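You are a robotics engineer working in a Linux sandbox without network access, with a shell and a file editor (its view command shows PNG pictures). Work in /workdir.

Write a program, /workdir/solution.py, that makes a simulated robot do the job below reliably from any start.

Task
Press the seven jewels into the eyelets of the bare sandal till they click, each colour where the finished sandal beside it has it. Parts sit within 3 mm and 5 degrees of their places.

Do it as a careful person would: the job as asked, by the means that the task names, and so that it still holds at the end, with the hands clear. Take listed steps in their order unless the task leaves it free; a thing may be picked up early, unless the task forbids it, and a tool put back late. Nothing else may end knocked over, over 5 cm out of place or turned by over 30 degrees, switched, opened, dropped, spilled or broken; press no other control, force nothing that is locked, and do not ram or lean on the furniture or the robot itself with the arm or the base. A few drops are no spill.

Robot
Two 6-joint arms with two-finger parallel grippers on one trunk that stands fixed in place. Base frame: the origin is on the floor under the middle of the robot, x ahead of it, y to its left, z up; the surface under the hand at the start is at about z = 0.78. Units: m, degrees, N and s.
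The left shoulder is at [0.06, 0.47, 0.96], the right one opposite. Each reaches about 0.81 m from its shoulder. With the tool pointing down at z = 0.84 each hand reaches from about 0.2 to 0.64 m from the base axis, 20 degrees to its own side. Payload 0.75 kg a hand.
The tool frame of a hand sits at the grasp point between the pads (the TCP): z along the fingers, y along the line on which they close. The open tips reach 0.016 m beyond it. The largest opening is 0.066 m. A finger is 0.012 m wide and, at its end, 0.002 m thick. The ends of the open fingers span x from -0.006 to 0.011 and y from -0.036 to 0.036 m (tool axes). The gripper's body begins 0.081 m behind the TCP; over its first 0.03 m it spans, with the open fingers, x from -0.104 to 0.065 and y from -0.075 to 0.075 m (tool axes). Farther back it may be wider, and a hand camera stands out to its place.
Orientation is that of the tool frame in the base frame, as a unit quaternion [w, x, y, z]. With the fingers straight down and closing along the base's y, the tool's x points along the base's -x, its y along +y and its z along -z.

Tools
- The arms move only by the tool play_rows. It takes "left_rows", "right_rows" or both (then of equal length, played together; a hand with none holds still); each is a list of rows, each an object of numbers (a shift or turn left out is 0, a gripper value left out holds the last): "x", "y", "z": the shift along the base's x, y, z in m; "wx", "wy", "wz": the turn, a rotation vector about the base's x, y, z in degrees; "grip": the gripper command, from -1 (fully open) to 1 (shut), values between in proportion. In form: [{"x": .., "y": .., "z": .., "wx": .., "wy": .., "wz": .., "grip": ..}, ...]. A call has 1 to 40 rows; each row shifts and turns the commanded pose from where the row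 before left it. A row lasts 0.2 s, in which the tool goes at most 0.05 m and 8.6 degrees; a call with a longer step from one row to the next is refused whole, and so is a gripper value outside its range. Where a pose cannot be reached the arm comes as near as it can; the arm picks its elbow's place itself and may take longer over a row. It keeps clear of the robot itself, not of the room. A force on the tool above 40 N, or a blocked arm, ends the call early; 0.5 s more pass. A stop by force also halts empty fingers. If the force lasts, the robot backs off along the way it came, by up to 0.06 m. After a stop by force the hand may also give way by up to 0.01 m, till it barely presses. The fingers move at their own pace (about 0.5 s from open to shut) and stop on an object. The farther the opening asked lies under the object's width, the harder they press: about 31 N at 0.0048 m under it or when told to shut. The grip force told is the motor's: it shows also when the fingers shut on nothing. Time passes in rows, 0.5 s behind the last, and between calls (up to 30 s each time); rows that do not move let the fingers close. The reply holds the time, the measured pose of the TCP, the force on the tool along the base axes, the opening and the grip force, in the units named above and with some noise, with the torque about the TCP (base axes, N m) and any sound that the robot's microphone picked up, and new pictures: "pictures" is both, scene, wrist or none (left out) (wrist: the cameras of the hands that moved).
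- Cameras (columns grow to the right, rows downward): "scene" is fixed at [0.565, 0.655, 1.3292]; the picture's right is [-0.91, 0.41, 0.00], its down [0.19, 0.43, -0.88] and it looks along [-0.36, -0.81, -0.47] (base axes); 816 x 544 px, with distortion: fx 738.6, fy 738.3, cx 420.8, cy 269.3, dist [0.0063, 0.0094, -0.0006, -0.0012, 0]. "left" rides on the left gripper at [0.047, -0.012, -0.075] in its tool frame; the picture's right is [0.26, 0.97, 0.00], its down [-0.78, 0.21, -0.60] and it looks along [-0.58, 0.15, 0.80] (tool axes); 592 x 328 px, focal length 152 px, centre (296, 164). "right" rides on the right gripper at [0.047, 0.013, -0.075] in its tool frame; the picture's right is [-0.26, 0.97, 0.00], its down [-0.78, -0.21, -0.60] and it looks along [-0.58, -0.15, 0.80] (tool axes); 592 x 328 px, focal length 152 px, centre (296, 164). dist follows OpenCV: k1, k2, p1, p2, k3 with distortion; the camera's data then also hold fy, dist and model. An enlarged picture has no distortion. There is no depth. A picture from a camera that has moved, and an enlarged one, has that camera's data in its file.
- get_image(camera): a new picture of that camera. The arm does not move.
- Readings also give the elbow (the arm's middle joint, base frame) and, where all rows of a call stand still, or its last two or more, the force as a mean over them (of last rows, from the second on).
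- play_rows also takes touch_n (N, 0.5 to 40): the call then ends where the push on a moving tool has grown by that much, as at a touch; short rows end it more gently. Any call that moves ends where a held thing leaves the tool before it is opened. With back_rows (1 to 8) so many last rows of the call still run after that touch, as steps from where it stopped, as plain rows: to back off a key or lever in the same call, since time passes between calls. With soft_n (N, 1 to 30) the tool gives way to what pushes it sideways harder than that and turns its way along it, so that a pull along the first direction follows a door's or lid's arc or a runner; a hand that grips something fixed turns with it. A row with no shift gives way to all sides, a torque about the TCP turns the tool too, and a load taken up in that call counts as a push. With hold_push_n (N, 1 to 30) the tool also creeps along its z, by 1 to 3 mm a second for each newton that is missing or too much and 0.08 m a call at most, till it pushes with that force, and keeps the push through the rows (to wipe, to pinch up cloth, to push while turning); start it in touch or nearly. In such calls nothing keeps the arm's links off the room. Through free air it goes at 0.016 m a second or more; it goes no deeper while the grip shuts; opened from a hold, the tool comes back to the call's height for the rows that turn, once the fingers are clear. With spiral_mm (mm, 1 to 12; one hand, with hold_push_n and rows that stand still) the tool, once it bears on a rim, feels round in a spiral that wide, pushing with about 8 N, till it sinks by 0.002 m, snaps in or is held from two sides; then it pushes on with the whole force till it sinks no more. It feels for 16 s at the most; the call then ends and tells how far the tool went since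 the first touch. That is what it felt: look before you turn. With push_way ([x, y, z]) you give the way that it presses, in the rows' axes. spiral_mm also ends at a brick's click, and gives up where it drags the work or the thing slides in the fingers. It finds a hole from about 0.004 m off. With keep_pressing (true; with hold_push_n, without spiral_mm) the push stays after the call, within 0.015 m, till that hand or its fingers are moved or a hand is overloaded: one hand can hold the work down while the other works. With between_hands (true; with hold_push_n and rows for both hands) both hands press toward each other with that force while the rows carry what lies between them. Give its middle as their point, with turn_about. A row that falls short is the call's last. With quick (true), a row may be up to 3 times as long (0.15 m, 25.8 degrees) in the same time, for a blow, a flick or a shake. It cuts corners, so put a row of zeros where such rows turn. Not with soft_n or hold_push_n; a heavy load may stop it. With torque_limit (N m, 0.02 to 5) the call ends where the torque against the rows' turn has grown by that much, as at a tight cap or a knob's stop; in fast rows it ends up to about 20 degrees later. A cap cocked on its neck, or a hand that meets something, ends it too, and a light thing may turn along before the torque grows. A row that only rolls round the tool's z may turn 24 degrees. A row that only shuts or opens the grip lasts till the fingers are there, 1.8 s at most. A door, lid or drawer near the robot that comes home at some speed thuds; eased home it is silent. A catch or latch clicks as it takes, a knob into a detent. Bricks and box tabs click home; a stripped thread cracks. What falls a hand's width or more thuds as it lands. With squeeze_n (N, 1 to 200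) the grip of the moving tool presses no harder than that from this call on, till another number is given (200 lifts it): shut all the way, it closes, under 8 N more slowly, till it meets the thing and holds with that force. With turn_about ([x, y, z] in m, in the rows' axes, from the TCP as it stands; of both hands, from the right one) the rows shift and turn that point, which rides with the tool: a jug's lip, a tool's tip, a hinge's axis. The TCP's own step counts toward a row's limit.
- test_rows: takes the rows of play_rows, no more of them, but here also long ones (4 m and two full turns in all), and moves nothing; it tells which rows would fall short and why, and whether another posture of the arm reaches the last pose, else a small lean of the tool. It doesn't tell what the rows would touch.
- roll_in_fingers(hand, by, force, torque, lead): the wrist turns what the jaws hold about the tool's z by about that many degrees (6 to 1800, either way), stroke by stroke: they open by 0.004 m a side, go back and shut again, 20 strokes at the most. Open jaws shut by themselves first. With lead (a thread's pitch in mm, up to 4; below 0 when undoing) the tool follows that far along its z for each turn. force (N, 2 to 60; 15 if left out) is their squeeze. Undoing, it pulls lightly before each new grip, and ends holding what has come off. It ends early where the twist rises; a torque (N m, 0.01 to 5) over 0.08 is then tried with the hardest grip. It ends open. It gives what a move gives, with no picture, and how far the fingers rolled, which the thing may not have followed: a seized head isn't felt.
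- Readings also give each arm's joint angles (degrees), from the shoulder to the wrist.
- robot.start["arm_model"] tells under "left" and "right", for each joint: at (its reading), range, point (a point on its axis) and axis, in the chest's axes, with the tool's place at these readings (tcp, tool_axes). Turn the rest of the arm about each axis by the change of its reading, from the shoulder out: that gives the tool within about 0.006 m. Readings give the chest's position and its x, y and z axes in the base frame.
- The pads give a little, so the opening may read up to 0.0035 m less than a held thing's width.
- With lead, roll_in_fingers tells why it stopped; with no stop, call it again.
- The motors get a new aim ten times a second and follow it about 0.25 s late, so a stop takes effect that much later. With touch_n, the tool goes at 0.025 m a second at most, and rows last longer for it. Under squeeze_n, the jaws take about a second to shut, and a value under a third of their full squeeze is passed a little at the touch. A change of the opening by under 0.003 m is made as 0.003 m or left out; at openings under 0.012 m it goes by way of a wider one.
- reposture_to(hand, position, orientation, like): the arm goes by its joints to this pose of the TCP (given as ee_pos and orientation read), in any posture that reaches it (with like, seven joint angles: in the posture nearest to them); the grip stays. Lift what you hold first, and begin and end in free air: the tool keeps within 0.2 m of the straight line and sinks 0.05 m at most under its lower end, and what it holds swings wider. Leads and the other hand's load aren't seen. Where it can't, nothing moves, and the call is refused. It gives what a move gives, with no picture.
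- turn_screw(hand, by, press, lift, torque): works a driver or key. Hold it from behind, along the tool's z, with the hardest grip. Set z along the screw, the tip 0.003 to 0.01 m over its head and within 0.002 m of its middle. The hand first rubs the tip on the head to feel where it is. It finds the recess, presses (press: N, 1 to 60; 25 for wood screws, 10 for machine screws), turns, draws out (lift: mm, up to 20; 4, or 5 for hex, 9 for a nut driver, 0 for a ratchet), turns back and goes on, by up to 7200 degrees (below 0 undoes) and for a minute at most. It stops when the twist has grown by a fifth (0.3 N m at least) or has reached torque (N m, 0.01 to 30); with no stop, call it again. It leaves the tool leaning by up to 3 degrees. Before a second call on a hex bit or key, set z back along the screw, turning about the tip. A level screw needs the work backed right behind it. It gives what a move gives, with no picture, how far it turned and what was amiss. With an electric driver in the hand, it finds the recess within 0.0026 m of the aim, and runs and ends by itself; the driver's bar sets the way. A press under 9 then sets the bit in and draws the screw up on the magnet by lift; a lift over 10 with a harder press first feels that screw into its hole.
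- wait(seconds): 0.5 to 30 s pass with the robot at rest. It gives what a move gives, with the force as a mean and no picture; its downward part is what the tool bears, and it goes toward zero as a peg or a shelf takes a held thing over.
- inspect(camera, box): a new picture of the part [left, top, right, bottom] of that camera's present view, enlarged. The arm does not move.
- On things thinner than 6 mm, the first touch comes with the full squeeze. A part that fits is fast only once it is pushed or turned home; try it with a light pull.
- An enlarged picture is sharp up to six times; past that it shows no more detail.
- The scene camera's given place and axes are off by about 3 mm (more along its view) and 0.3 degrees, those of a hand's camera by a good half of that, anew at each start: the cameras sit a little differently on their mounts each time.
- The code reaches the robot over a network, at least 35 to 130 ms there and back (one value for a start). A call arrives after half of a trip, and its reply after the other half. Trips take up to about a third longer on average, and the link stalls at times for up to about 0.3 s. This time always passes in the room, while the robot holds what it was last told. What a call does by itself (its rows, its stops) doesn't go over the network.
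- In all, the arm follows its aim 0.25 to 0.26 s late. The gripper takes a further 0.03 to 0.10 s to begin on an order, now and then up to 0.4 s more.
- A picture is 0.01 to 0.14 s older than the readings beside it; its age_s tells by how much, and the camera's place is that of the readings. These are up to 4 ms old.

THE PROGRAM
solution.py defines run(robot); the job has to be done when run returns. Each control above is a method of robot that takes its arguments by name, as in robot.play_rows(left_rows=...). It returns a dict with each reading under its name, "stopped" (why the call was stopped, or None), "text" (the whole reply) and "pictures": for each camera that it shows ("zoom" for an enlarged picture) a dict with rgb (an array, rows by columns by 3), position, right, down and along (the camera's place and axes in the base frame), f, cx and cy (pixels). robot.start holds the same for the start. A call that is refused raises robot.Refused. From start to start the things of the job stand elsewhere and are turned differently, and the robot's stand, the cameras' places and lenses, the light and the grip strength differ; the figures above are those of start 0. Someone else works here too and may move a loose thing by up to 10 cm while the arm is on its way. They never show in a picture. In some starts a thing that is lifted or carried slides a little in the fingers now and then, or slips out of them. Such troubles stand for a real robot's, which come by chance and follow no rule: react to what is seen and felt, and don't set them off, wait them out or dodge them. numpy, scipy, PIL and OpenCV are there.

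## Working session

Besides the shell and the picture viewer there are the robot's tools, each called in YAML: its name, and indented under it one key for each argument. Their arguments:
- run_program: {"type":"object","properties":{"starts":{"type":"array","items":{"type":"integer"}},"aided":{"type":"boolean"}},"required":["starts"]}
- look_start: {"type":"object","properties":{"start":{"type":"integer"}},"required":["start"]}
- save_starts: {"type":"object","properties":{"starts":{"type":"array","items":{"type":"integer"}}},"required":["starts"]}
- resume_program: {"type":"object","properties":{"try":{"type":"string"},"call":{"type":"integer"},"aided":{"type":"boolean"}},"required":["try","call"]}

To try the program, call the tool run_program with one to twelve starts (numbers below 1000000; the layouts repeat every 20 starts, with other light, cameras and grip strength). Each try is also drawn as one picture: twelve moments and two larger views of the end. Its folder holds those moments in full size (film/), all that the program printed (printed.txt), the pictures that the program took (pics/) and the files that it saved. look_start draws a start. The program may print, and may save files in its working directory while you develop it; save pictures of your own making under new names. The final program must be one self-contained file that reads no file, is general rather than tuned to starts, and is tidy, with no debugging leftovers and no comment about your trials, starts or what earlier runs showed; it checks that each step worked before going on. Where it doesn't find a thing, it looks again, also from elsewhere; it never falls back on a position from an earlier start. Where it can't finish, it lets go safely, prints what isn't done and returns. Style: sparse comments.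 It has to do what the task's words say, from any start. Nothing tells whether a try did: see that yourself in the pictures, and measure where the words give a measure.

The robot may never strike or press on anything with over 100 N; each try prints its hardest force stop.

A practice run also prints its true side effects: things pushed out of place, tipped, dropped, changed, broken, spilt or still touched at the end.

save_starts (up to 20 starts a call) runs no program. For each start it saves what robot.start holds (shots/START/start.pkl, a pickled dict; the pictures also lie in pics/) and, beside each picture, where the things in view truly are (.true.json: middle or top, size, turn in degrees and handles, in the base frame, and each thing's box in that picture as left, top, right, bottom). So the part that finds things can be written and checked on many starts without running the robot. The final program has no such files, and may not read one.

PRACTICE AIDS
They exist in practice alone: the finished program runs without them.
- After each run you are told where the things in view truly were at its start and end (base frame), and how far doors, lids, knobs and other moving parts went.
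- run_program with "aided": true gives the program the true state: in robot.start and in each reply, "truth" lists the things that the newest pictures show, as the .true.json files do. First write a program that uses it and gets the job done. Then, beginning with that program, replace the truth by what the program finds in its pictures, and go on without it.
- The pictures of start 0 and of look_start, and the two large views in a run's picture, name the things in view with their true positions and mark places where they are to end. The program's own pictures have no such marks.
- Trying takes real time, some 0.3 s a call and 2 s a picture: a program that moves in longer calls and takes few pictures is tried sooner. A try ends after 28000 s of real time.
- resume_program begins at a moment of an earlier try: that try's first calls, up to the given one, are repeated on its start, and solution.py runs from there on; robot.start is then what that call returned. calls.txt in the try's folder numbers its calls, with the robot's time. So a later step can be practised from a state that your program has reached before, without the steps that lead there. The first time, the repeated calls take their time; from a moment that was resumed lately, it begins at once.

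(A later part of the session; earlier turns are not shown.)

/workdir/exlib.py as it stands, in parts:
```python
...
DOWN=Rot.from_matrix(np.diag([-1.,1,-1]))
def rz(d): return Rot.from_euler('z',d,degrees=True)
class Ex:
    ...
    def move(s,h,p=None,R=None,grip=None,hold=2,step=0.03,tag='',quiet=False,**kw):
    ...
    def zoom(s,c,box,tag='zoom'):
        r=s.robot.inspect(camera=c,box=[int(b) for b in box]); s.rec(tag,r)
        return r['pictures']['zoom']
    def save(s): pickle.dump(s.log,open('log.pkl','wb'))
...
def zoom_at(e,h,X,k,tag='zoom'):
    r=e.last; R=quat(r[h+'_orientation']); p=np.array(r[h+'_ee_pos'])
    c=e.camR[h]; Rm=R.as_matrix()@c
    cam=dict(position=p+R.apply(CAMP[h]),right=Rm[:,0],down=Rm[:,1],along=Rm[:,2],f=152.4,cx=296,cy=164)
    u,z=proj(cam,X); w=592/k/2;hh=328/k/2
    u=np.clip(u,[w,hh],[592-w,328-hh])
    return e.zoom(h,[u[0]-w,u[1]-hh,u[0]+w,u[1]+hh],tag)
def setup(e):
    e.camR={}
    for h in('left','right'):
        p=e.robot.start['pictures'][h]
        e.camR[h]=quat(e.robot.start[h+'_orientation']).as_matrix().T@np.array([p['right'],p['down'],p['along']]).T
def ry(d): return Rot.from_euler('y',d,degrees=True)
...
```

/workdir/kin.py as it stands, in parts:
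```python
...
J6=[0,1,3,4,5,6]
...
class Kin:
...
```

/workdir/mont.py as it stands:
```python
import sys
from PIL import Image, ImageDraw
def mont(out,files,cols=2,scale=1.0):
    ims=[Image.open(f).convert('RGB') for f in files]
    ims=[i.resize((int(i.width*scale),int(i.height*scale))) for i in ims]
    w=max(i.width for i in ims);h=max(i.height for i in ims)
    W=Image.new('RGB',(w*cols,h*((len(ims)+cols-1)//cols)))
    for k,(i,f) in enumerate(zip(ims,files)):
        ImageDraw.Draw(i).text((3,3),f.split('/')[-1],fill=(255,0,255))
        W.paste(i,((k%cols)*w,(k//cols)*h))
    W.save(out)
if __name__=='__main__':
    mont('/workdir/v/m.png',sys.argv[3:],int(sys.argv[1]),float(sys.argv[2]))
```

View /workdir/v/m.png

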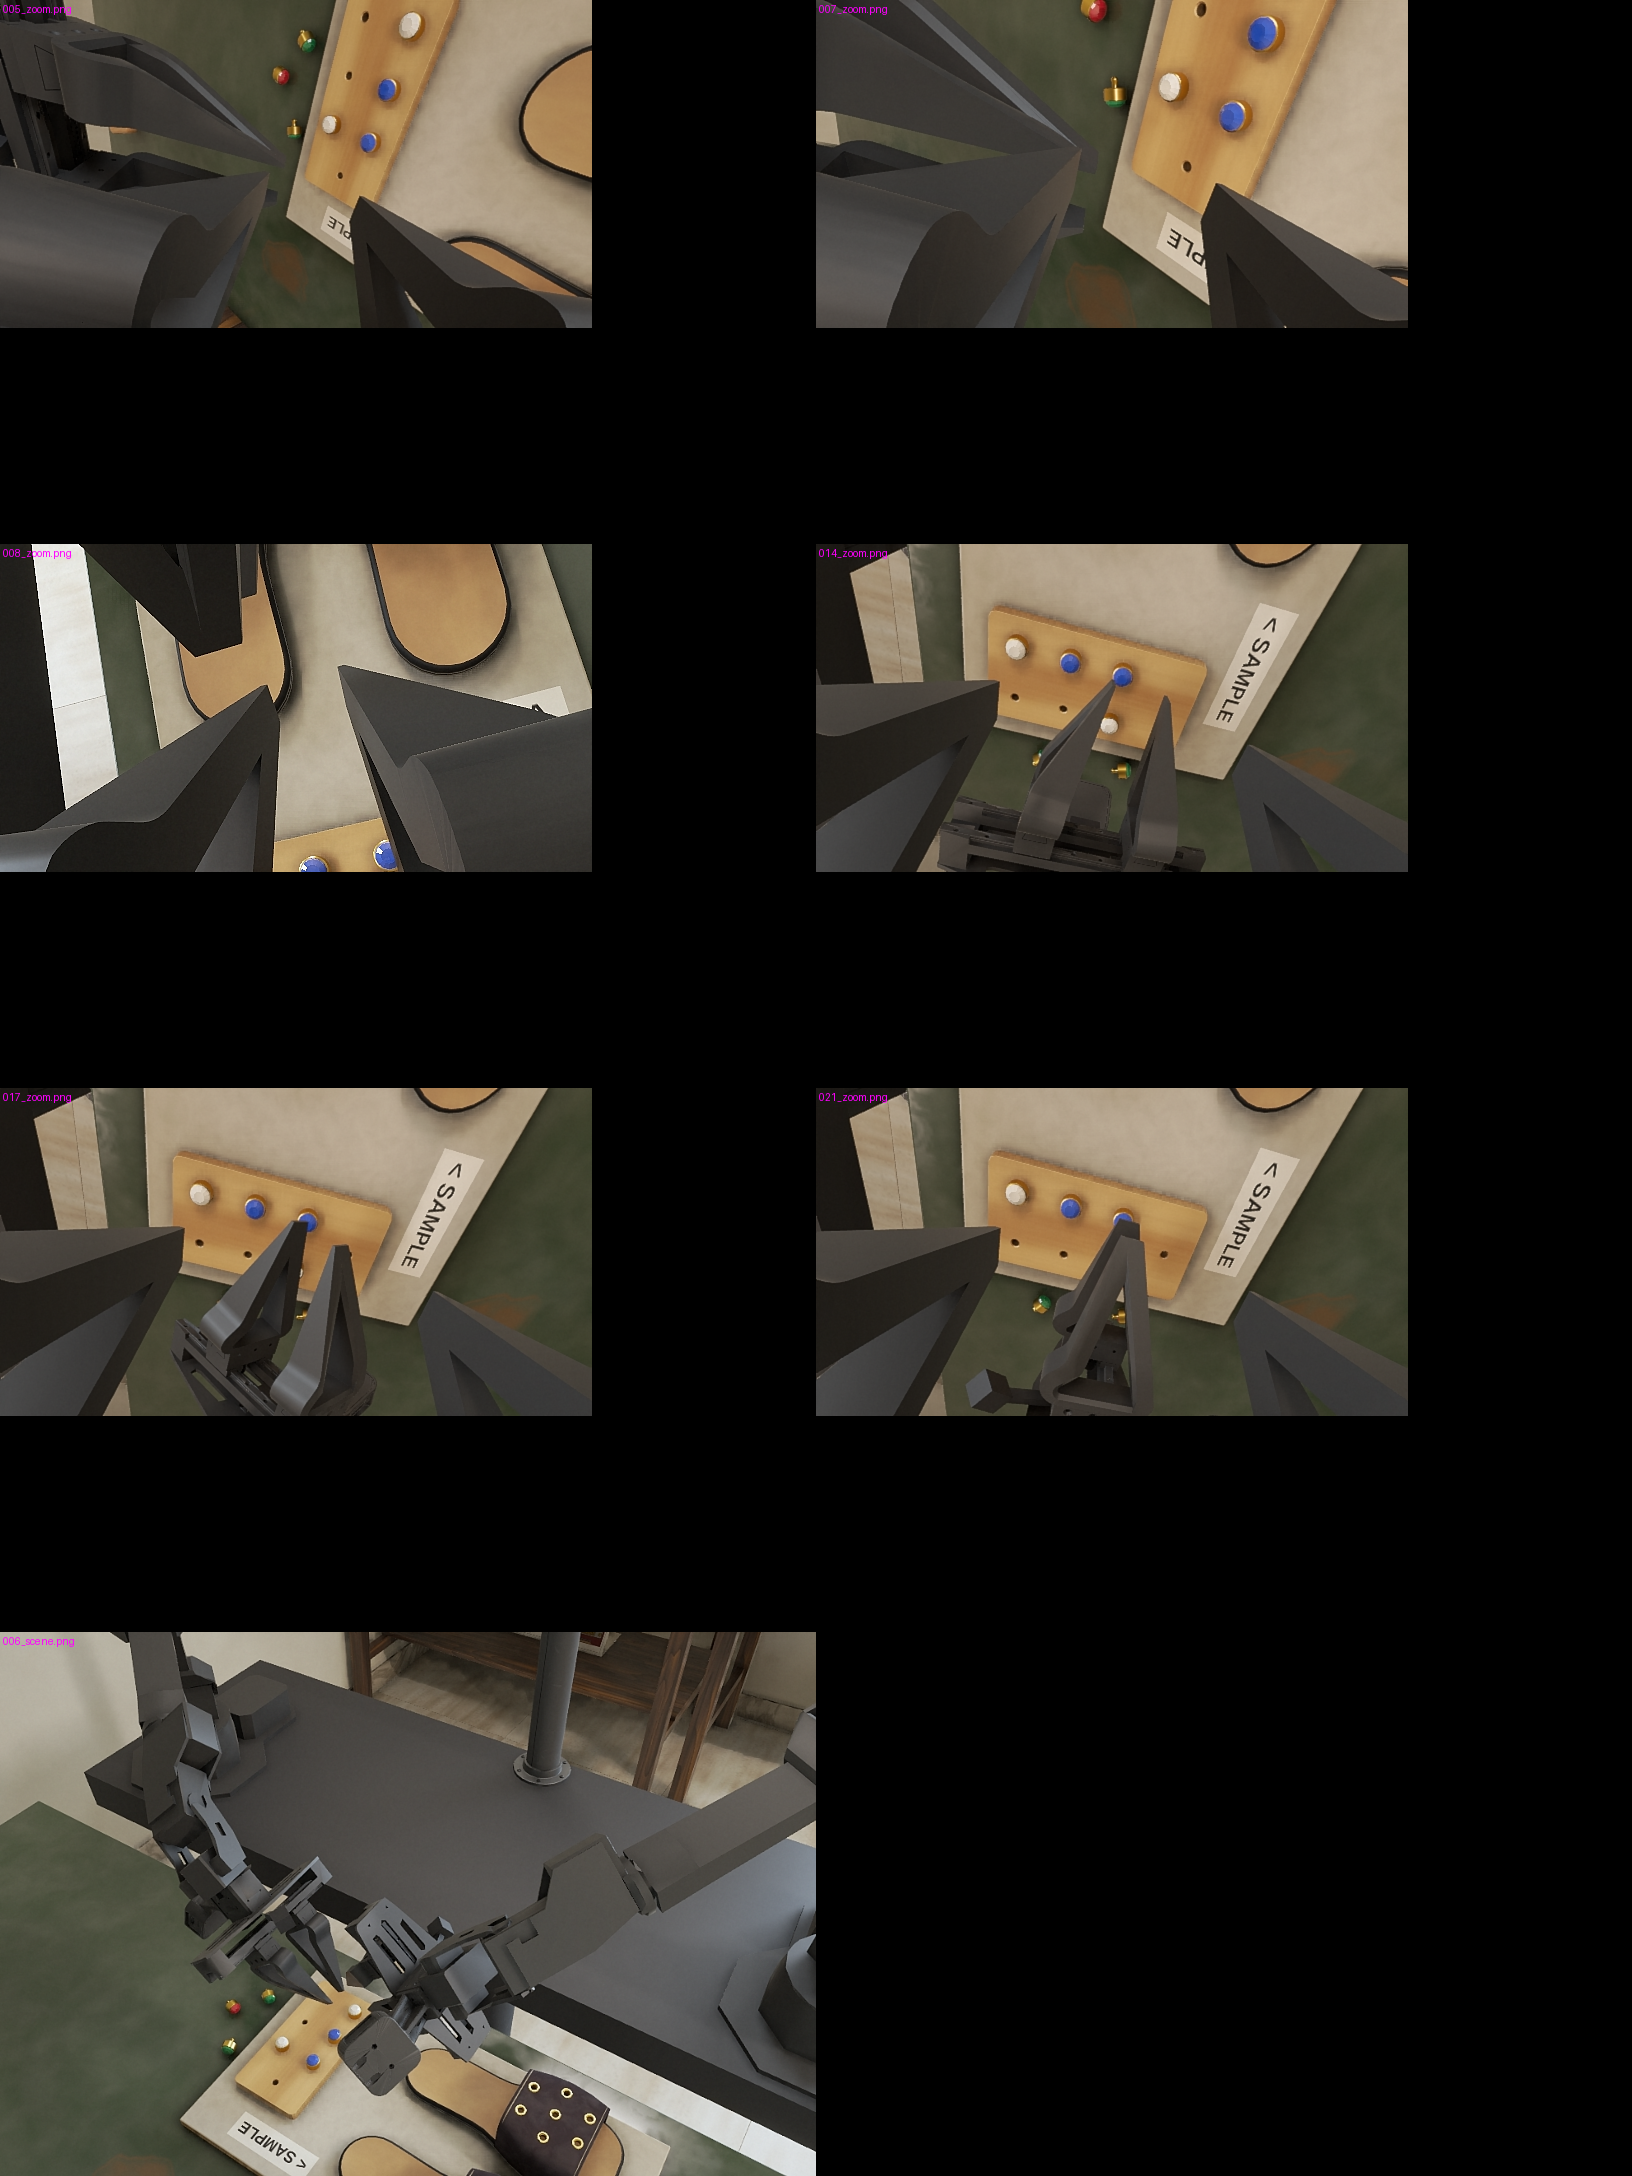

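```bash
cd /workdir; cat > e4.py <<'EOF'
def run(robot):
    e=Ex(robot); setup(e)
    rng=np.random.default_rng(int(abs(robot.start['pictures']['scene']['position'][0])*1e4))
    K={h:Kin(robot.start,h) for h in('left','right')}
    SH={'left':np.array([0.06,0.47,0.96]),'right':np.array([0.06,-0.47,0.96])}
    TH={}
    def note(r):
        for t in r.get('truth',[]): TH[(t['name'],tuple(t['centre']))]=t
    note(robot.start)
    e.move('right',[0.30,-0.40,1.08],DOWN,quiet=True)
    note(e.move('left',[0.36,0.2,1.06],ry(10)*DOWN,quiet=True,pictures='both',tag='survey'))
    note(robot.get_image(camera='left'))
    e.zoom('left',[148,0,444,164],'survey')
    e.move('left',[0.33,0.42,1.05],DOWN,quiet=True)
    B=np.array([t['centre'] for t in TH.values() if t['name']=='sandal board'][0])
    S=B+[-0.062,0.123,0.061]; RK=B+[-0.02,-0.165,0.012]
    for dx in(-0.03,0.11):
        note(e.move('right',RK+[dx,-0.03,0.21],ry(8)*DOWN,quiet=True,pictures='wrist',tag='survey'))
        e.zoom('right',[148,0,444,164],'survey')
    e.move('right',RK+[-0.03,-0.03,0.12],DOWN,quiet=True)
    e.zoom('right',[216,88,376,177],'fingers')
    e.move('right',grip=0,quiet=True,hold=4)
    for t in list(TH.values()):
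        if 'jewel' not in t['name']: continue
        T=np.array(t['centre'])
        d=T-SH['right']; d[2]=0; rad=np.linalg.norm(d); d/=rad
        tilt=np.degrees(np.arcsin(np.clip((rad-0.57)/0.25,0,0.7)))
        R=Rot.from_rotvec(np.radians(tilt)*np.cross([0,0,-1],d))*rz(rng.uniform(-80,80))*DOWN
        e.move('right',T+R.apply([0.004,0,-0.055]),R,quiet=True)
        zoom_at(e,'right',T,3.5,'jewel '+repr(t))
    e.move('right',[0.3,-0.4,1.0],DOWN,quiet=True)
    e.move('left',S+[0,0,0.12],DOWN,quiet=True)
    e.zoom('left',[216,88,376,177],'fingers')
    e.move('left',grip=0.3,quiet=True,hold=4)
    for k in range(3):
        R=Rot.from_rotvec(np.radians(rng.uniform(-15,15,3)*[1,1,0]))*rz(rng.uniform(-120,60))*DOWN
        e.move('left',S+R.apply([-0.03,0,-0.055]),R,quiet=True)
        zoom_at(e,'left',S,2.4,'bare')
    F=S+[0.124,0,0.01]
    e.move('left',F+[0,0,0.08],DOWN,quiet=True)
    zoom_at(e,'left',F,2.4,'fin')
    e.log[0]['TH']=list(TH.values())
    e.save()
EOF
cat exlib.py kin.py e4.py > solution.py
```

```text
(no output)
```

run_program:
  starts: [1,2,3,4,6,8,10,13]
  aided: true

```text
start 1: the program ran to its end; ended at 52 s after 38 calls; force stops 0; side effects: none; picture: runs/006_start1/film.png
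truly, at the start (base frame, m): red jewel middle [0.35, -0.187, 0.807], turned -90.0 degrees; white jewel middle [0.374, -0.085, 0.8], turned -126.0 degrees; white jewel middle [0.39, -0.187, 0.807], turned -90.0 degrees; green jewel middle [0.31, -0.187, 0.807], turned -90.0 degrees; green jewel middle [0.456, -0.088, 0.8], turned -71.0 degrees; blue jewel middle [0.28, -0.085, 0.8], turned 173.0 degrees; blue jewel middle [0.39, -0.143, 0.807], turned -90.0 degrees; bare sandal middle [0.328, 0.07, 0.822], turned 90.0 degrees; sandal board middle [0.39, 0.0, 0.792], turned -90.0 degrees; finished sandal middle [0.452, 0.07, 0.829], turned 90.0 degrees; olive duster middle [0.606, 0.134, 0.793], its own corners [[0.668, 0.196, 0.781], [0.549, 0.175, 0.782], [0.549, 0.104, 0.782], [0.67, 0.098, 0.782]], 36% lying open; school shoe middle [0.621, 0.275, 0.815], turned 4.0 degrees; tie of the olive duster middle [0.705, 0.13, 0.782]
truly, at the end (base frame, m): red jewel middle [0.35, -0.187, 0.807], turned -90.0 degrees; white jewel middle [0.374, -0.085, 0.8], turned -126.0 degrees; white jewel middle [0.39, -0.187, 0.807], turned -90.0 degrees; green jewel middle [0.31, -0.187, 0.807], turned -90.0 degrees; green jewel middle [0.456, -0.088, 0.8], turned -71.0 degrees; blue jewel middle [0.28, -0.085, 0.8], turned 173.0 degrees; blue jewel middle [0.39, -0.143, 0.807], turned -90.0 degrees; finished sandal middle [0.452, 0.07, 0.829], turned 90.0 degrees; bare sandal middle [0.328, 0.07, 0.822], turned 90.0 degrees; olive duster middle [0.606, 0.134, 0.793], its own corners [[0.668, 0.196, 0.781], [0.549, 0.175, 0.782], [0.549, 0.104, 0.782], [0.67, 0.098, 0.782]], 36% lying open; sandal board middle [0.39, 0.0, 0.792], turned -90.0 degrees; school shoe middle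 [0.621, 0.275, 0.815], turned 4.0 degrees; tie of the olive duster middle [0.705, 0.13, 0.782]; school shoe middle [0.619, 0.385, 0.815], turned 4.0 degrees; dark shoe brush middle [0.78, 0.13, 0.799], turned -84.0 degrees; left small cupboard door middle [0.774, -0.141, 1.002], turned to 0.0 degrees (shut 0.0, open 112.0)
truly, parts that move: right bench drawer slides from 0 (shut) to 330 (open) mm: 0 at the start, 0 to 0 on the way, 0 at the end; left small cupboard door turns from 0 (shut) to 112 (open) degrees: 0 at the start, 0 to 0 on the way, 0 at the end; right small cupboard door turns from 0 (shut) to 112 (open) degrees: 0 at the start, 0 to 0 on the way, 0 at the end

start 2: the program ran to its end; ended at 58 s after 38 calls; force stops 0; side effects: none; picture: runs/006_start2/film.png
truly, at the start (base frame, m): red jewel middle [0.45, -0.087, 0.807], turned -90.0 degrees; white jewel middle [0.376, -0.041, 0.8], turned -60.0 degrees; white jewel middle [0.539, -0.188, 0.788], turned -31.0 degrees; green jewel middle [0.434, -0.158, 0.788], turned 87.0 degrees; green jewel middle [0.587, -0.082, 0.8], turned 138.0 degrees; blue jewel middle [0.437, 0.013, 0.8], turned 141.0 degrees; blue jewel middle [0.535, 0.0, 0.8], turned 50.0 degrees; bare sandal middle [0.428, 0.17, 0.822], turned 90.0 degrees; sandal board middle [0.49, 0.1, 0.792], turned -90.0 degrees; finished sandal middle [0.552, 0.17, 0.829], turned 90.0 degrees; right bench drawer middle [0.506, -0.387, 0.662], slid to 0.0 (shut 0.0, open 0.33); middle bench drawer middle [0.506, 0.12, 0.662], slid to 0.0 (shut 0.0, open 0.33)
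truly, at the end (base frame, m): red jewel middle [0.45, -0.087, 0.807], turned -90.0 degrees; white jewel middle [0.376, -0.041, 0.8], turned -60.0 degrees; white jewel middle [0.539, -0.188, 0.788], turned -31.0 degrees; green jewel middle [0.434, -0.158, 0.788], turned 87.0 degrees; green jewel middle [0.587, -0.082, 0.8], turned 138.0 degrees; blue jewel middle [0.437, 0.013, 0.8], turned 141.0 degrees; blue jewel middle [0.535, 0.0, 0.8], turned 50.0 degrees; finished sandal middle [0.552, 0.17, 0.829], turned 90.0 degrees; bare sandal middle [0.428, 0.17, 0.822], turned 90.0 degrees; olive duster middle [0.706, 0.234, 0.793], its own corners [[0.768, 0.296, 0.781], [0.649, 0.275, 0.782], [0.649, 0.205, 0.782], [0.77, 0.199, 0.782]], 36% lying open; sandal board middle [0.49, 0.1, 0.792], turned -90.0 degrees; school shoe middle [0.721, 0.375, 0.815], turned 4.0 degrees; tie of the olive duster middle [0.805, 0.23, 0.782]; middle bench drawer middle [0.506, 0.12, 0.662], slid to 0.0 (shut 0.0, open 0.33); school shoe middle [0.719, 0.485, 0.815], turned 4.0 degrees; dark shoe brush middle [0.88, 0.23, 0.799], turned -84.0 degrees
truly, parts that move: right bench drawer slides from 0 (shut) to 330 (open) mm: 0 at the start, 0 to 0 on the way, 0 at the end; middle bench drawer slides from 0 (shut) to 330 (open) mm: 0 at the start, 0 to 0 on the way, 0 at the end; left small cupboard door turns from 0 (shut) to 112 (open) degrees: 0 at the start, 0 to 0 on the way, 0 at the end

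start 3: the program ran to its end; ended at 55 s after 38 calls; force stops 0; side effects: none; picture: runs/006_start3/film.png
truly, at the start (base frame, m): red jewel middle [0.306, -0.288, 0.788], turned -114.0 degrees; white jewel middle [0.29, -0.14, 0.8], turned -38.0 degrees; white jewel middle [0.414, -0.356, 0.788], turned -92.0 degrees; green jewel middle [0.31, -0.237, 0.807], turned -90.0 degrees; green jewel middle [0.385, -0.318, 0.788], turned 101.0 degrees; blue jewel middle [0.357, -0.154, 0.8], turned -71.0 degrees; blue jewel middle [0.39, -0.193, 0.807], turned -90.0 degrees; flat sandal middle [0.624, 0.487, 0.807], turned -12.0 degrees; school shoe middle [0.619, 0.335, 0.815], turned 4.0 degrees; flat sandal middle [0.656, 0.613, 0.807], turned -12.0 degrees; school shoe middle [0.621, 0.225, 0.815], turned 4.0 degrees
truly, at the end (base frame, m): red jewel middle [0.306, -0.288, 0.788], turned -114.0 degrees; white jewel middle [0.29, -0.14, 0.8], turned -38.0 degrees; white jewel middle [0.414, -0.356, 0.788], turned -92.0 degrees; green jewel middle [0.31, -0.237, 0.807], turned -90.0 degrees; green jewel middle [0.385, -0.318, 0.788], turned 101.0 degrees; blue jewel middle [0.357, -0.154, 0.8], turned -71.0 degrees; blue jewel middle [0.39, -0.193, 0.807], turned -90.0 degrees; finished sandal middle [0.452, 0.02, 0.829], turned 90.0 degrees; bare sandal middle [0.328, 0.02, 0.822], turned 90.0 degrees; sandal board middle [0.39, -0.05, 0.792], turned -90.0 degrees; olive duster middle [0.606, 0.084, 0.793], its own corners [[0.668, 0.146, 0.781], [0.549, 0.125, 0.782], [0.549, 0.055, 0.782], [0.67, 0.049, 0.782]], 36% lying open; school shoe middle [0.621, 0.225, 0.815], turned 4.0 degrees; tie of the olive duster middle [0.705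, 0.08, 0.782]; school shoe middle [0.619, 0.335, 0.815], turned 4.0 degrees; dark shoe brush middle [0.78, 0.08, 0.799], turned -84.0 degrees; left small cupboard door middle [0.774, -0.191, 1.002], turned to 0.0 degrees (shut 0.0, open 112.0)
truly, parts that move: left small cupboard door turns from 0 (shut) to 112 (open) degrees: 0 at the start, 0 to 0 on the way, 0 at the end; right small cupboard door turns from 0 (shut) to 112 (open) degrees: 0 at the start, 0 to 0 on the way, 0 at the end

start 4: the program ran to its end; ended at 51 s after 38 calls; force stops 0; side effects: none; picture: runs/006_start4/film.png
truly, at the start (base frame, m): red jewel middle [0.415, -0.157, 0.788], turned -40.0 degrees; white jewel middle [0.358, 0.008, 0.8], turned 75.0 degrees; white jewel middle [0.455, -0.126, 0.802], turned -86.0 degrees; green jewel middle [0.366, -0.141, 0.788], turned 2.0 degrees; green jewel middle [0.502, 0.0, 0.8], turned 73.0 degrees; blue jewel middle [0.4, -0.043, 0.807], turned -90.0 degrees; blue jewel middle [0.404, 0.003, 0.8], turned 67.0 degrees; bare sandal middle [0.378, 0.17, 0.822], turned 90.0 degrees; sandal board middle [0.44, 0.1, 0.792], turned -90.0 degrees; finished sandal middle [0.502, 0.17, 0.829], turned 90.0 degrees; middle bench drawer middle [0.456, 0.12, 0.662], slid to 0.0 (shut 0.0, open 0.33); olive duster middle [0.656, 0.234, 0.793], its own corners [[0.718, 0.296, 0.781], [0.599, 0.275, 0.782], [0.599, 0.205, 0.782], [0.72, 0.199, 0.782]], 36% lying open; right bench drawer middle [0.456, -0.387, 0.662], slid to 0.0 (shut 0.0, open 0.33)
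truly, at the end (base frame, m): red jewel middle [0.415, -0.157, 0.788], turned -40.0 degrees; white jewel middle [0.358, 0.008, 0.8], turned 75.0 degrees; white jewel middle [0.455, -0.126, 0.802], turned -86.0 degrees; green jewel middle [0.366, -0.141, 0.788], turned 2.0 degrees; green jewel middle [0.502, 0.0, 0.8], turned 73.0 degrees; blue jewel middle [0.4, -0.043, 0.807], turned -90.0 degrees; blue jewel middle [0.404, 0.003, 0.8], turned 67.0 degrees; finished sandal middle [0.502, 0.17, 0.829], turned 90.0 degrees; bare sandal middle [0.378, 0.17, 0.822], turned 90.0 degrees; sandal board middle [0.44, 0.1, 0.792], turned -90.0 degrees; olive duster middle [0.656, 0.234, 0.793], its own corners [[0.718, 0.296, 0.781], [0.599, 0.275, 0.782], [0.599, 0.205, 0.782], [0.72, 0.199, 0.782]], 36% lying open; school shoe middle [0.671, 0.375, 0.815], turned 4.0 degrees; middle bench drawer middle [0.456, 0.12, 0.662], slid to 0.0 (shut 0.0, open 0.33); tie of the olive duster middle [0.755, 0.23, 0.782]; school shoe middle [0.669, 0.485, 0.815], turned 4.0 degrees; dark shoe brush middle [0.83, 0.23, 0.799], turned -84.0 degrees
truly, parts that move: middle bench drawer slides from 0 (shut) to 330 (open) mm: 0 at the start, 0 to 0 on the way, 0 at the end; right bench drawer slides from 0 (shut) to 330 (open) mm: 0 at the start, 0 to 0 on the way, 0 at the end; left small cupboard door turns from 0 (shut) to 112 (open) degrees: 0 at the start, 0 to 0 on the way, 0 at the end; right small cupboard door turns from 0 (shut) to 112 (open) degrees: 0 at the start, 0 to 0 on the way, 0 at the end

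start 6: the program ran to its end; ended at 55 s after 38 calls; force stops 0; side effects: none; picture: runs/006_start6/film.png
truly, at the start (base frame, m): red jewel middle [0.4, -0.137, 0.807], turned -90.0 degrees; white jewel middle [0.325, -0.081, 0.8], turned 88.0 degrees; white jewel middle [0.453, -0.211, 0.788], turned 177.0 degrees; green jewel middle [0.389, -0.195, 0.79], turned -114.0 degrees; green jewel middle [0.518, -0.165, 0.802], turned 109.0 degrees; blue jewel middle [0.416, -0.043, 0.8], turned 1.0 degrees; blue jewel middle [0.45, -0.041, 0.8], turned 163.0 degrees; bare sandal middle [0.378, 0.12, 0.822], turned 90.0 degrees; sandal board middle [0.44, 0.05, 0.792], turned -90.0 degrees; finished sandal middle [0.502, 0.12, 0.829], turned 90.0 degrees; middle bench drawer middle [0.456, 0.07, 0.662], slid to 0.0 (shut 0.0, open 0.33); right bench drawer middle [0.456, -0.437, 0.662], slid to 0.0 (shut 0.0, open 0.33)
truly, at the end (base frame, m): red jewel middle [0.4, -0.137, 0.807], turned -90.0 degrees; white jewel middle [0.325, -0.081, 0.8], turned 88.0 degrees; white jewel middle [0.453, -0.211, 0.788], turned 177.0 degrees; green jewel middle [0.389, -0.195, 0.79], turned -114.0 degrees; green jewel middle [0.518, -0.165, 0.802], turned 109.0 degrees; blue jewel middle [0.416, -0.043, 0.8], turned 1.0 degrees; blue jewel middle [0.45, -0.041, 0.8], turned 163.0 degrees; finished sandal middle [0.502, 0.12, 0.829], turned 90.0 degrees; bare sandal middle [0.378, 0.12, 0.822], turned 90.0 degrees; olive duster middle [0.656, 0.184, 0.793], its own corners [[0.718, 0.246, 0.781], [0.599, 0.225, 0.782], [0.599, 0.155, 0.782], [0.72, 0.149, 0.782]], 36% lying open; sandal board middle [0.44, 0.05, 0.792], turned -90.0 degrees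; school shoe middle [0.671, 0.325, 0.815], turned 4.0 degrees; tie of the olive duster middle [0.755, 0.18, 0.782]; middle bench drawer middle [0.456, 0.07, 0.662], slid to 0.0 (shut 0.0, open 0.33); school shoe middle [0.669, 0.435, 0.815], turned 4.0 degrees; dark shoe brush middle [0.83, 0.18, 0.799], turned -84.0 degrees
truly, parts that move: middle bench drawer slides from 0 (shut) to 330 (open) mm: 0 at the start, 0 to 0 on the way, 0 at the end; right bench drawer slides from 0 (shut) to 330 (open) mm: 0 at the start, 0 to 0 on the way, 0 at the end; left bench drawer slides from 0 (shut) to 330 (open) mm: 0 at the start, 0 to 0 on the way, 0 at the end; left small cupboard door turns from 0 (shut) to 112 (open) degrees: 0 at the start, 0 to 0 on the way, 0 at the end; right small cupboard door turns from 0 (shut) to 112 (open) degrees: 0 at the start, 0 to 0 on the way, 0 at the end

start 8: the program ran to its end; ended at 53 s after 38 calls; force stops 0; side effects: none; picture: runs/006_start8/film.png
truly, at the start (base frame, m): red jewel middle [0.355, -0.292, 0.788], turned 177.0 degrees; white jewel middle [0.332, -0.146, 0.802], turned 111.0 degrees; white jewel middle [0.395, -0.296, 0.788], turned 80.0 degrees; green jewel middle [0.325, -0.297, 0.788], turned 51.0 degrees; green jewel middle [0.427, -0.275, 0.8], turned 117.0 degrees; blue jewel middle [0.361, -0.133, 0.8], turned -2.0 degrees; blue jewel middle [0.409, -0.155, 0.8], turned 36.0 degrees; bare sandal middle [0.328, 0.02, 0.822], turned 90.0 degrees; sandal board middle [0.39, -0.05, 0.792], turned -90.0 degrees; finished sandal middle [0.452, 0.02, 0.829], turned 90.0 degrees; middle bench drawer middle [0.406, -0.03, 0.662], slid to 0.0 (shut 0.0, open 0.33); olive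 duster middle [0.606, 0.084, 0.793], its own corners [[0.668, 0.146, 0.781], [0.549, 0.125, 0.782], [0.549, 0.054, 0.782], [0.67, 0.048, 0.782]], 36% lying open; right small cupboard door middle [0.774, -0.469, 1.002], turned to 0.0 degrees (shut 0.0, open 112.0)
truly, at the end (base frame, m): red jewel middle [0.355, -0.292, 0.788], turned 177.0 degrees; white jewel middle [0.332, -0.146, 0.802], turned 111.0 degrees; white jewel middle [0.395, -0.296, 0.788], turned 80.0 degrees; green jewel middle [0.325, -0.297, 0.788], turned 51.0 degrees; green jewel middle [0.427, -0.275, 0.8], turned 117.0 degrees; blue jewel middle [0.361, -0.133, 0.8], turned -2.0 degrees; blue jewel middle [0.409, -0.155, 0.8], turned 36.0 degrees; finished sandal middle [0.452, 0.02, 0.829], turned 90.0 degrees; bare sandal middle [0.328, 0.02, 0.822], turned 90.0 degrees; olive duster middle [0.606, 0.084, 0.793], its own corners [[0.668, 0.146, 0.781], [0.549, 0.125, 0.782], [0.549, 0.054, 0.782], [0.67, 0.048, 0.782]], 36% lying open; sandal board middle [0.39, -0.05, 0.792], turned -90.0 degrees; school shoe middle [0.621, 0.225, 0.815], turned 4.0 degrees; tie of the olive duster middle [0.705, 0.08, 0.782]; school shoe middle [0.619, 0.335, 0.815], turned 4.0 degrees; dark shoe brush middle [0.78, 0.08, 0.799], turned -84.0 degrees; left small cupboard door middle [0.774, -0.191, 1.002], turned to 0.0 degrees (shut 0.0, open 112.0)
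truly, parts that move: middle bench drawer slides from 0 (shut) to 330 (open) mm: 0 at the start, 0 to 0 on the way, 0 at the end; right small cupboard door turns from 0 (shut) to 112 (open) degrees: 0 at the start, 0 to 0 on the way, 0 at the end; left small cupboard door turns from 0 (shut) to 112 (open) degrees: 0 at the start, 0 to 0 on the way, 0 at the end

start 10: the program ran to its end; ended at 53 s after 38 calls; force stops 0; side effects: none; picture: runs/006_start10/film.png
truly, at the start (base frame, m): red jewel middle [0.418, -0.215, 0.788], turned 48.0 degrees; white jewel middle [0.366, -0.062, 0.802], turned 109.0 degrees; white jewel middle [0.457, -0.167, 0.8], turned 103.0 degrees; green jewel middle [0.36, -0.137, 0.807], turned -90.0 degrees; green jewel middle [0.579, -0.093, 0.79], turned -69.0 degrees; blue jewel middle [0.425, -0.063, 0.8], turned 92.0 degrees; blue jewel middle [0.461, -0.059, 0.8], turned 86.0 degrees; bare sandal middle [0.378, 0.12, 0.822], turned 90.0 degrees; sandal board middle [0.44, 0.05, 0.792], turned -90.0 degrees; finished sandal middle [0.502, 0.12, 0.829], turned 90.0 degrees; middle bench drawer middle [0.456, 0.07, 0.662], slid to 0.0 (shut 0.0, open 0.33)
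truly, at the end (base frame, m): red jewel middle [0.418, -0.215, 0.788], turned 48.0 degrees; white jewel middle [0.366, -0.062, 0.802], turned 109.0 degrees; white jewel middle [0.457, -0.167, 0.8], turned 103.0 degrees; green jewel middle [0.36, -0.137, 0.807], turned -90.0 degrees; green jewel middle [0.579, -0.093, 0.79], turned -69.0 degrees; blue jewel middle [0.425, -0.063, 0.8], turned 92.0 degrees; blue jewel middle [0.461, -0.059, 0.8], turned 86.0 degrees; finished sandal middle [0.502, 0.12, 0.829], turned 90.0 degrees; bare sandal middle [0.378, 0.12, 0.822], turned 90.0 degrees; olive duster middle [0.656, 0.184, 0.793], its own corners [[0.718, 0.246, 0.781], [0.599, 0.225, 0.782], [0.599, 0.155, 0.782], [0.72, 0.149, 0.782]], 36% lying open; sandal board middle [0.44, 0.05, 0.792], turned -90.0 degrees; school shoe middle [0.671, 0.325, 0.815], turned 4.0 degrees; tie of the olive duster middle [0.755, 0.18, 0.782]; middle bench drawer middle [0.456, 0.07, 0.662], slid to 0.0 (shut 0.0, open 0.33); school shoe middle [0.669, 0.435, 0.815], turned 4.0 degrees; dark shoe brush middle [0.83, 0.18, 0.799], turned -84.0 degrees
truly, parts that move: middle bench drawer slides from 0 (shut) to 330 (open) mm: 0 at the start, 0 to 0 on the way, 0 at the end; left small cupboard door turns from 0 (shut) to 112 (open) degrees: 0 at the start, 0 to 0 on the way, 0 at the end; right small cupboard door turns from 0 (shut) to 112 (open) degrees: 0 at the start, 0 to 0 on the way, 0 at the end

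start 13: the program ran to its end; ended at 48 s after 38 calls; force stops 0; side effects: none; picture: runs/006_start13/film.png
truly, at the start (base frame, m): red jewel middle [0.329, -0.269, 0.788], turned -95.0 degrees; white jewel middle [0.322, -0.108, 0.8], turned -9.0 degrees; white jewel middle [0.383, -0.242, 0.788], turned -173.0 degrees; green jewel middle [0.318, -0.247, 0.788], turned -85.0 degrees; green jewel middle [0.503, -0.172, 0.8], turned 153.0 degrees; blue jewel middle [0.377, -0.107, 0.802], turned 81.0 degrees; blue jewel middle [0.39, -0.187, 0.807], turned -169.0 degrees; bare sandal middle [0.328, 0.07, 0.822], turned 90.0 degrees; sandal board middle [0.39, 0.0, 0.792], turned -90.0 degrees; finished sandal middle [0.452, 0.07, 0.829], turned 90.0 degrees; middle bench drawer middle [0.406, 0.02, 0.662], slid to 0.0 (shut 0.0, open 0.33); olive duster middle [0.606, 0.134, 0.793], its own corners [[0.668, 0.196, 0.781], [0.549, 0.175, 0.782], [0.549, 0.105, 0.782], [0.67, 0.099, 0.782]], 36% lying open; right small cupboard door middle [0.774, -0.419, 1.002], turned to 0.0 degrees (shut 0.0, open 112.0)
truly, at the end (base frame, m): red jewel middle [0.329, -0.269, 0.788], turned -95.0 degrees; white jewel middle [0.322, -0.108, 0.8], turned -9.0 degrees; white jewel middle [0.383, -0.242, 0.788], turned -173.0 degrees; green jewel middle [0.318, -0.247, 0.788], turned -85.0 degrees; green jewel middle [0.503, -0.172, 0.8], turned 153.0 degrees; blue jewel middle [0.377, -0.107, 0.802], turned 81.0 degrees; blue jewel middle [0.39, -0.187, 0.807], turned -169.0 degrees; finished sandal middle [0.452, 0.07, 0.829], turned 90.0 degrees; bare sandal middle [0.328, 0.07, 0.822], turned 90.0 degrees; sandal board middle [0.39,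 0.0, 0.792], turned -90.0 degrees; olive duster middle [0.606, 0.134, 0.793], its own corners [[0.668, 0.196, 0.781], [0.549, 0.175, 0.782], [0.549, 0.105, 0.782], [0.67, 0.099, 0.782]], 36% lying open; school shoe middle [0.621, 0.275, 0.815], turned 4.0 degrees; tie of the olive duster middle [0.705, 0.13, 0.782]; school shoe middle [0.619, 0.385, 0.815], turned 4.0 degrees; dark shoe brush middle [0.78, 0.13, 0.799], turned -84.0 degrees; left small cupboard door middle [0.774, -0.141, 1.002], turned to 0.0 degrees (shut 0.0, open 112.0)
truly, parts that move: middle bench drawer slides from 0 (shut) to 330 (open) mm: 0 at the start, 0 to 0 on the way, 0 at the end; right small cupboard door turns from 0 (shut) to 112 (open) degrees: 0 at the start, 0 to 0 on the way, 0 at the end; left small cupboard door turns from 0 (shut) to 112 (open) degrees: 0 at the start, 0 to 0 on the way, 0 at the end
```

```bash
cd /workdir; ls runs; du -sh runs; df -h . | tail -1
```

```text
002_start0
003_start0
004_start0
005_start14
006_start1
006_start10
006_start13
006_start2
006_start3
006_start4
006_start6
006_start8
296M	runs
/dev/vda        252G  1.7G   80G   3% /
```

```bash
cd /workdir
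cat > a4.py <<'EOF'
import pickle,glob,cv2,numpy as np
rows=[]
for d in sorted(glob.glob('runs/006_*')):
    L=pickle.load(open(d+'/log.pkl','rb'))
    row=[r['pictures']['zoom']['rgb'][44:284,176:416] for r in L if r['tag'].startswith('jewel')]
    row+=[np.zeros((240,240,3),np.uint8)]*(7-len(row))
    rows.append(np.hstack(row))
cv2.imwrite('v/m.png',cv2.resize(np.vstack(rows)[...,::-1],None,fx=.85,fy=.85,interpolation=cv2.INTER_AREA))
EOF
python3 a4.py
```

```text
(no output)
```

View /workdir/v/m.png

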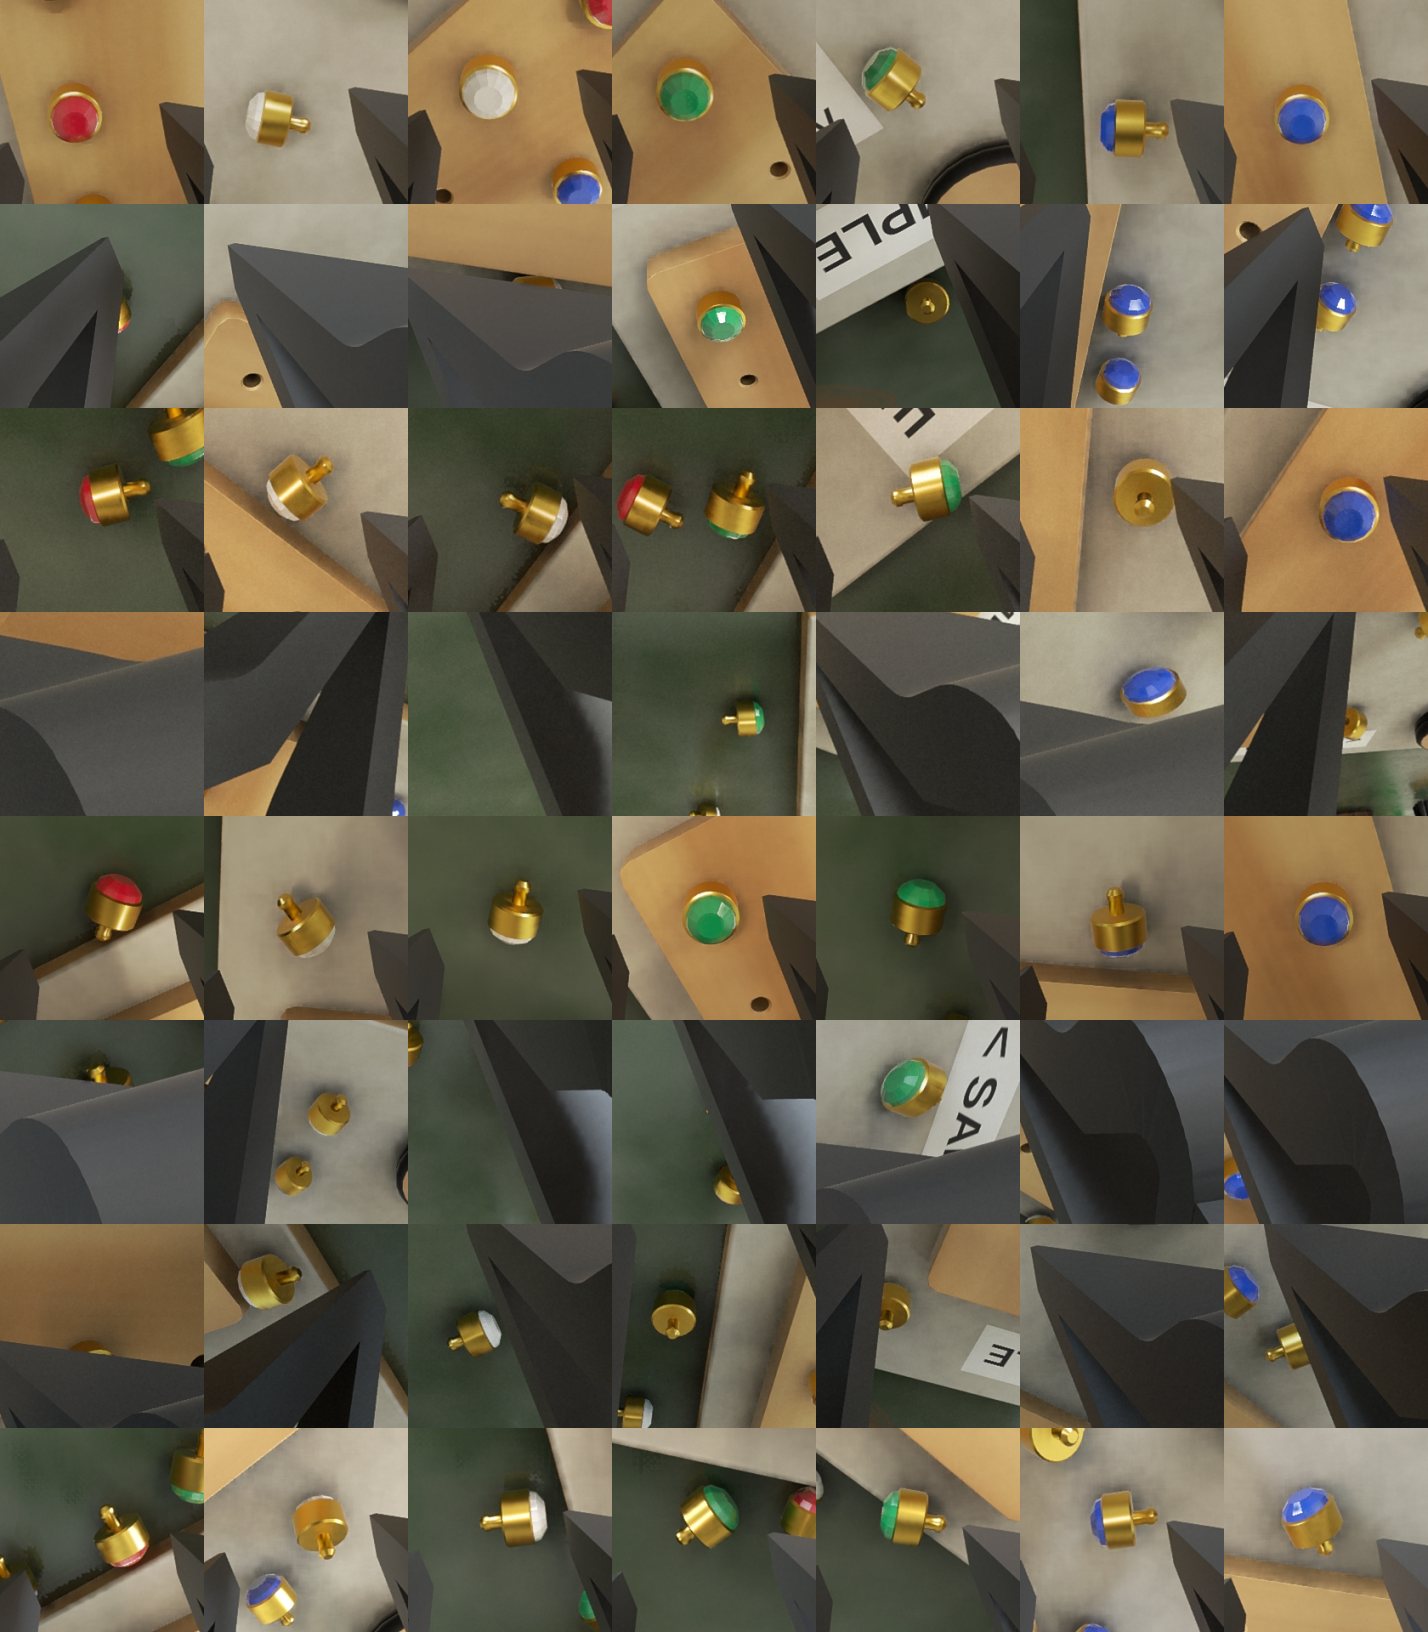

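```bash
cd /workdir; python3 -c "
import pickle,numpy as np
np.set_printoptions(precision=3,suppress=True)
L=pickle.load(open('runs/006_start4/log.pkl','rb'))
base=set(L[0].keys())
for r in L[1:16]:
    if 'right_ee_pos' in r:
        print(r['tag'][:10],np.array(r['right_ee_pos'])-r['cmd']['right'][0],r['right_joint angles'],r['stopped'],{k:r[k] for k in r if k not in base and 'mean' not in k and 'allow' not in k})
"
```

```text
 [0.002 0.    0.003] [15.8, -20.1, 0.0, 106.1, 0.5, 94.0, 15.7] None {}
survey [0.002 0.    0.003] [15.8, -20.1, 0.0, 106.1, 0.5, 94.0, 15.7] None {}
 [0.002 0.    0.003] [15.8, -20.1, 0.0, 106.2, 0.6, 94.0, 15.7] None {}
survey [ 0.001 -0.     0.002] [46.3, 35.2, 0.0, 46.7, 6.0, 103.6, 47.4] None {}
survey [-0.092 -0.001  0.002] [42.7, 51.9, 0.0, 15.5, 6.2, 117.9, 45.6] None {'right hand out of reach, approached as far as the arm can': 'row 2 (row 2: the arm is stretched; short by 0.01 m and 0.0 degrees)'}
 [-0.094 -0.    -0.003] [57.7, 20.9, 0.0, 88.4, 0.2, 71.5, 57.5] None {}
 [-0.094 -0.001 -0.004] [57.7, 20.8, 0.0, 88.6, 0.1, 71.5, 57.5] None {}
 [-0.094 -0.     0.005] [51.1, 20.8, 0.0, 103.9, -1.0, 55.3, 114.2] None {}
 [-0.094 -0.004 -0.   ] [66.8, 38.0, 0.0, 72.4, 0.5, 69.6, 34.1] None {}
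```

```bash
cd /workdir; python3 -c "
import pickle,cv2,numpy as np
for s in range(20):
    d=pickle.load(open(f'shots/{s}/start.pkl','rb'))
    from scipy.spatial.transform import Rotation as Rot
    o=[]
    for h in('left','right'):
        p=d['pictures'][h];q=d[h+'_orientation'];R=Rot.from_quat(q[1:]+q[:1]).as_matrix()
        o.append((p['f'],p['cx'],p['cy'],'dist' in p,np.round((p['position']-d[h+'_ee_pos'])@R*1000,1).tolist(),np.round(p['along']@R,2).tolist()))
    if s<6: print(s,o,d['pictures']['scene']['f'])
L=pickle.load(open('runs/004_start0/log.pkl','rb'))
J=[r['pictures']['zoom']['rgb'] for r in L if r['tag'].startswith('jew') and 'zoom' in r['pictures']]
a=cv2.resize(J[1][10:220,260:460],None,fx=3,fy=3,interpolation=cv2.INTER_CUBIC)
L=pickle.load(open('runs/006_start8/log.pkl','rb'))
S=[r['pictures']['zoom']['rgb'] for r in L if r['tag'] in('survey','fingers','bare') and 'zoom' in r['pictures']]
a=np.vstack([a[:,:592],np.zeros((656-630,592,3),np.uint8)])
cv2.imwrite('v/m.png',np.hstack([np.vstack([a,S[0],S[5]]),np.vstack(S[1:5])])[...,::-1])
"
```

```text
0 [(152.4, 296.0, 164.0, False, [47.8, -12.3, -75.9], [-0.58, 0.15, 0.8]), (152.4, 296.0, 164.0, False, [47.4, 12.9, -75.9], [-0.58, -0.15, 0.8])] 738.6
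1 [(152.4, 296.0, 164.0, False, [46.4, -13.4, -76.1], [-0.58, 0.15, 0.8]), (152.4, 296.0, 164.0, False, [46.8, 12.2, -76.4], [-0.58, -0.15, 0.8])] 663.3
2 [(152.4, 296.0, 164.0, False, [46.6, -13.2, -76.0], [-0.58, 0.15, 0.8]), (152.4, 296.0, 164.0, False, [47.0, 12.2, -76.3], [-0.58, -0.15, 0.8])] 738.6
3 [(152.4, 296.0, 164.0, False, [47.2, -13.2, -75.6], [-0.58, 0.15, 0.8]), (152.4, 296.0, 164.0, False, [46.9, 12.3, -76.3], [-0.58, -0.15, 0.8])] 738.6
4 [(152.4, 296.0, 164.0, False, [46.3, -11.8, -76.0], [-0.58, 0.15, 0.8]), (152.4, 296.0, 164.0, False, [47.2, 12.9, -76.0], [-0.58, -0.16, 0.8])] 738.6
5 [(152.4, 296.0, 164.0, False, [47.0, -13.5, -75.8], [-0.58, 0.15, 0.8]), (152.4, 296.0, 164.0, False, [47.1, 12.3, -76.5], [-0.58, -0.15, 0.8])] 738.6
```

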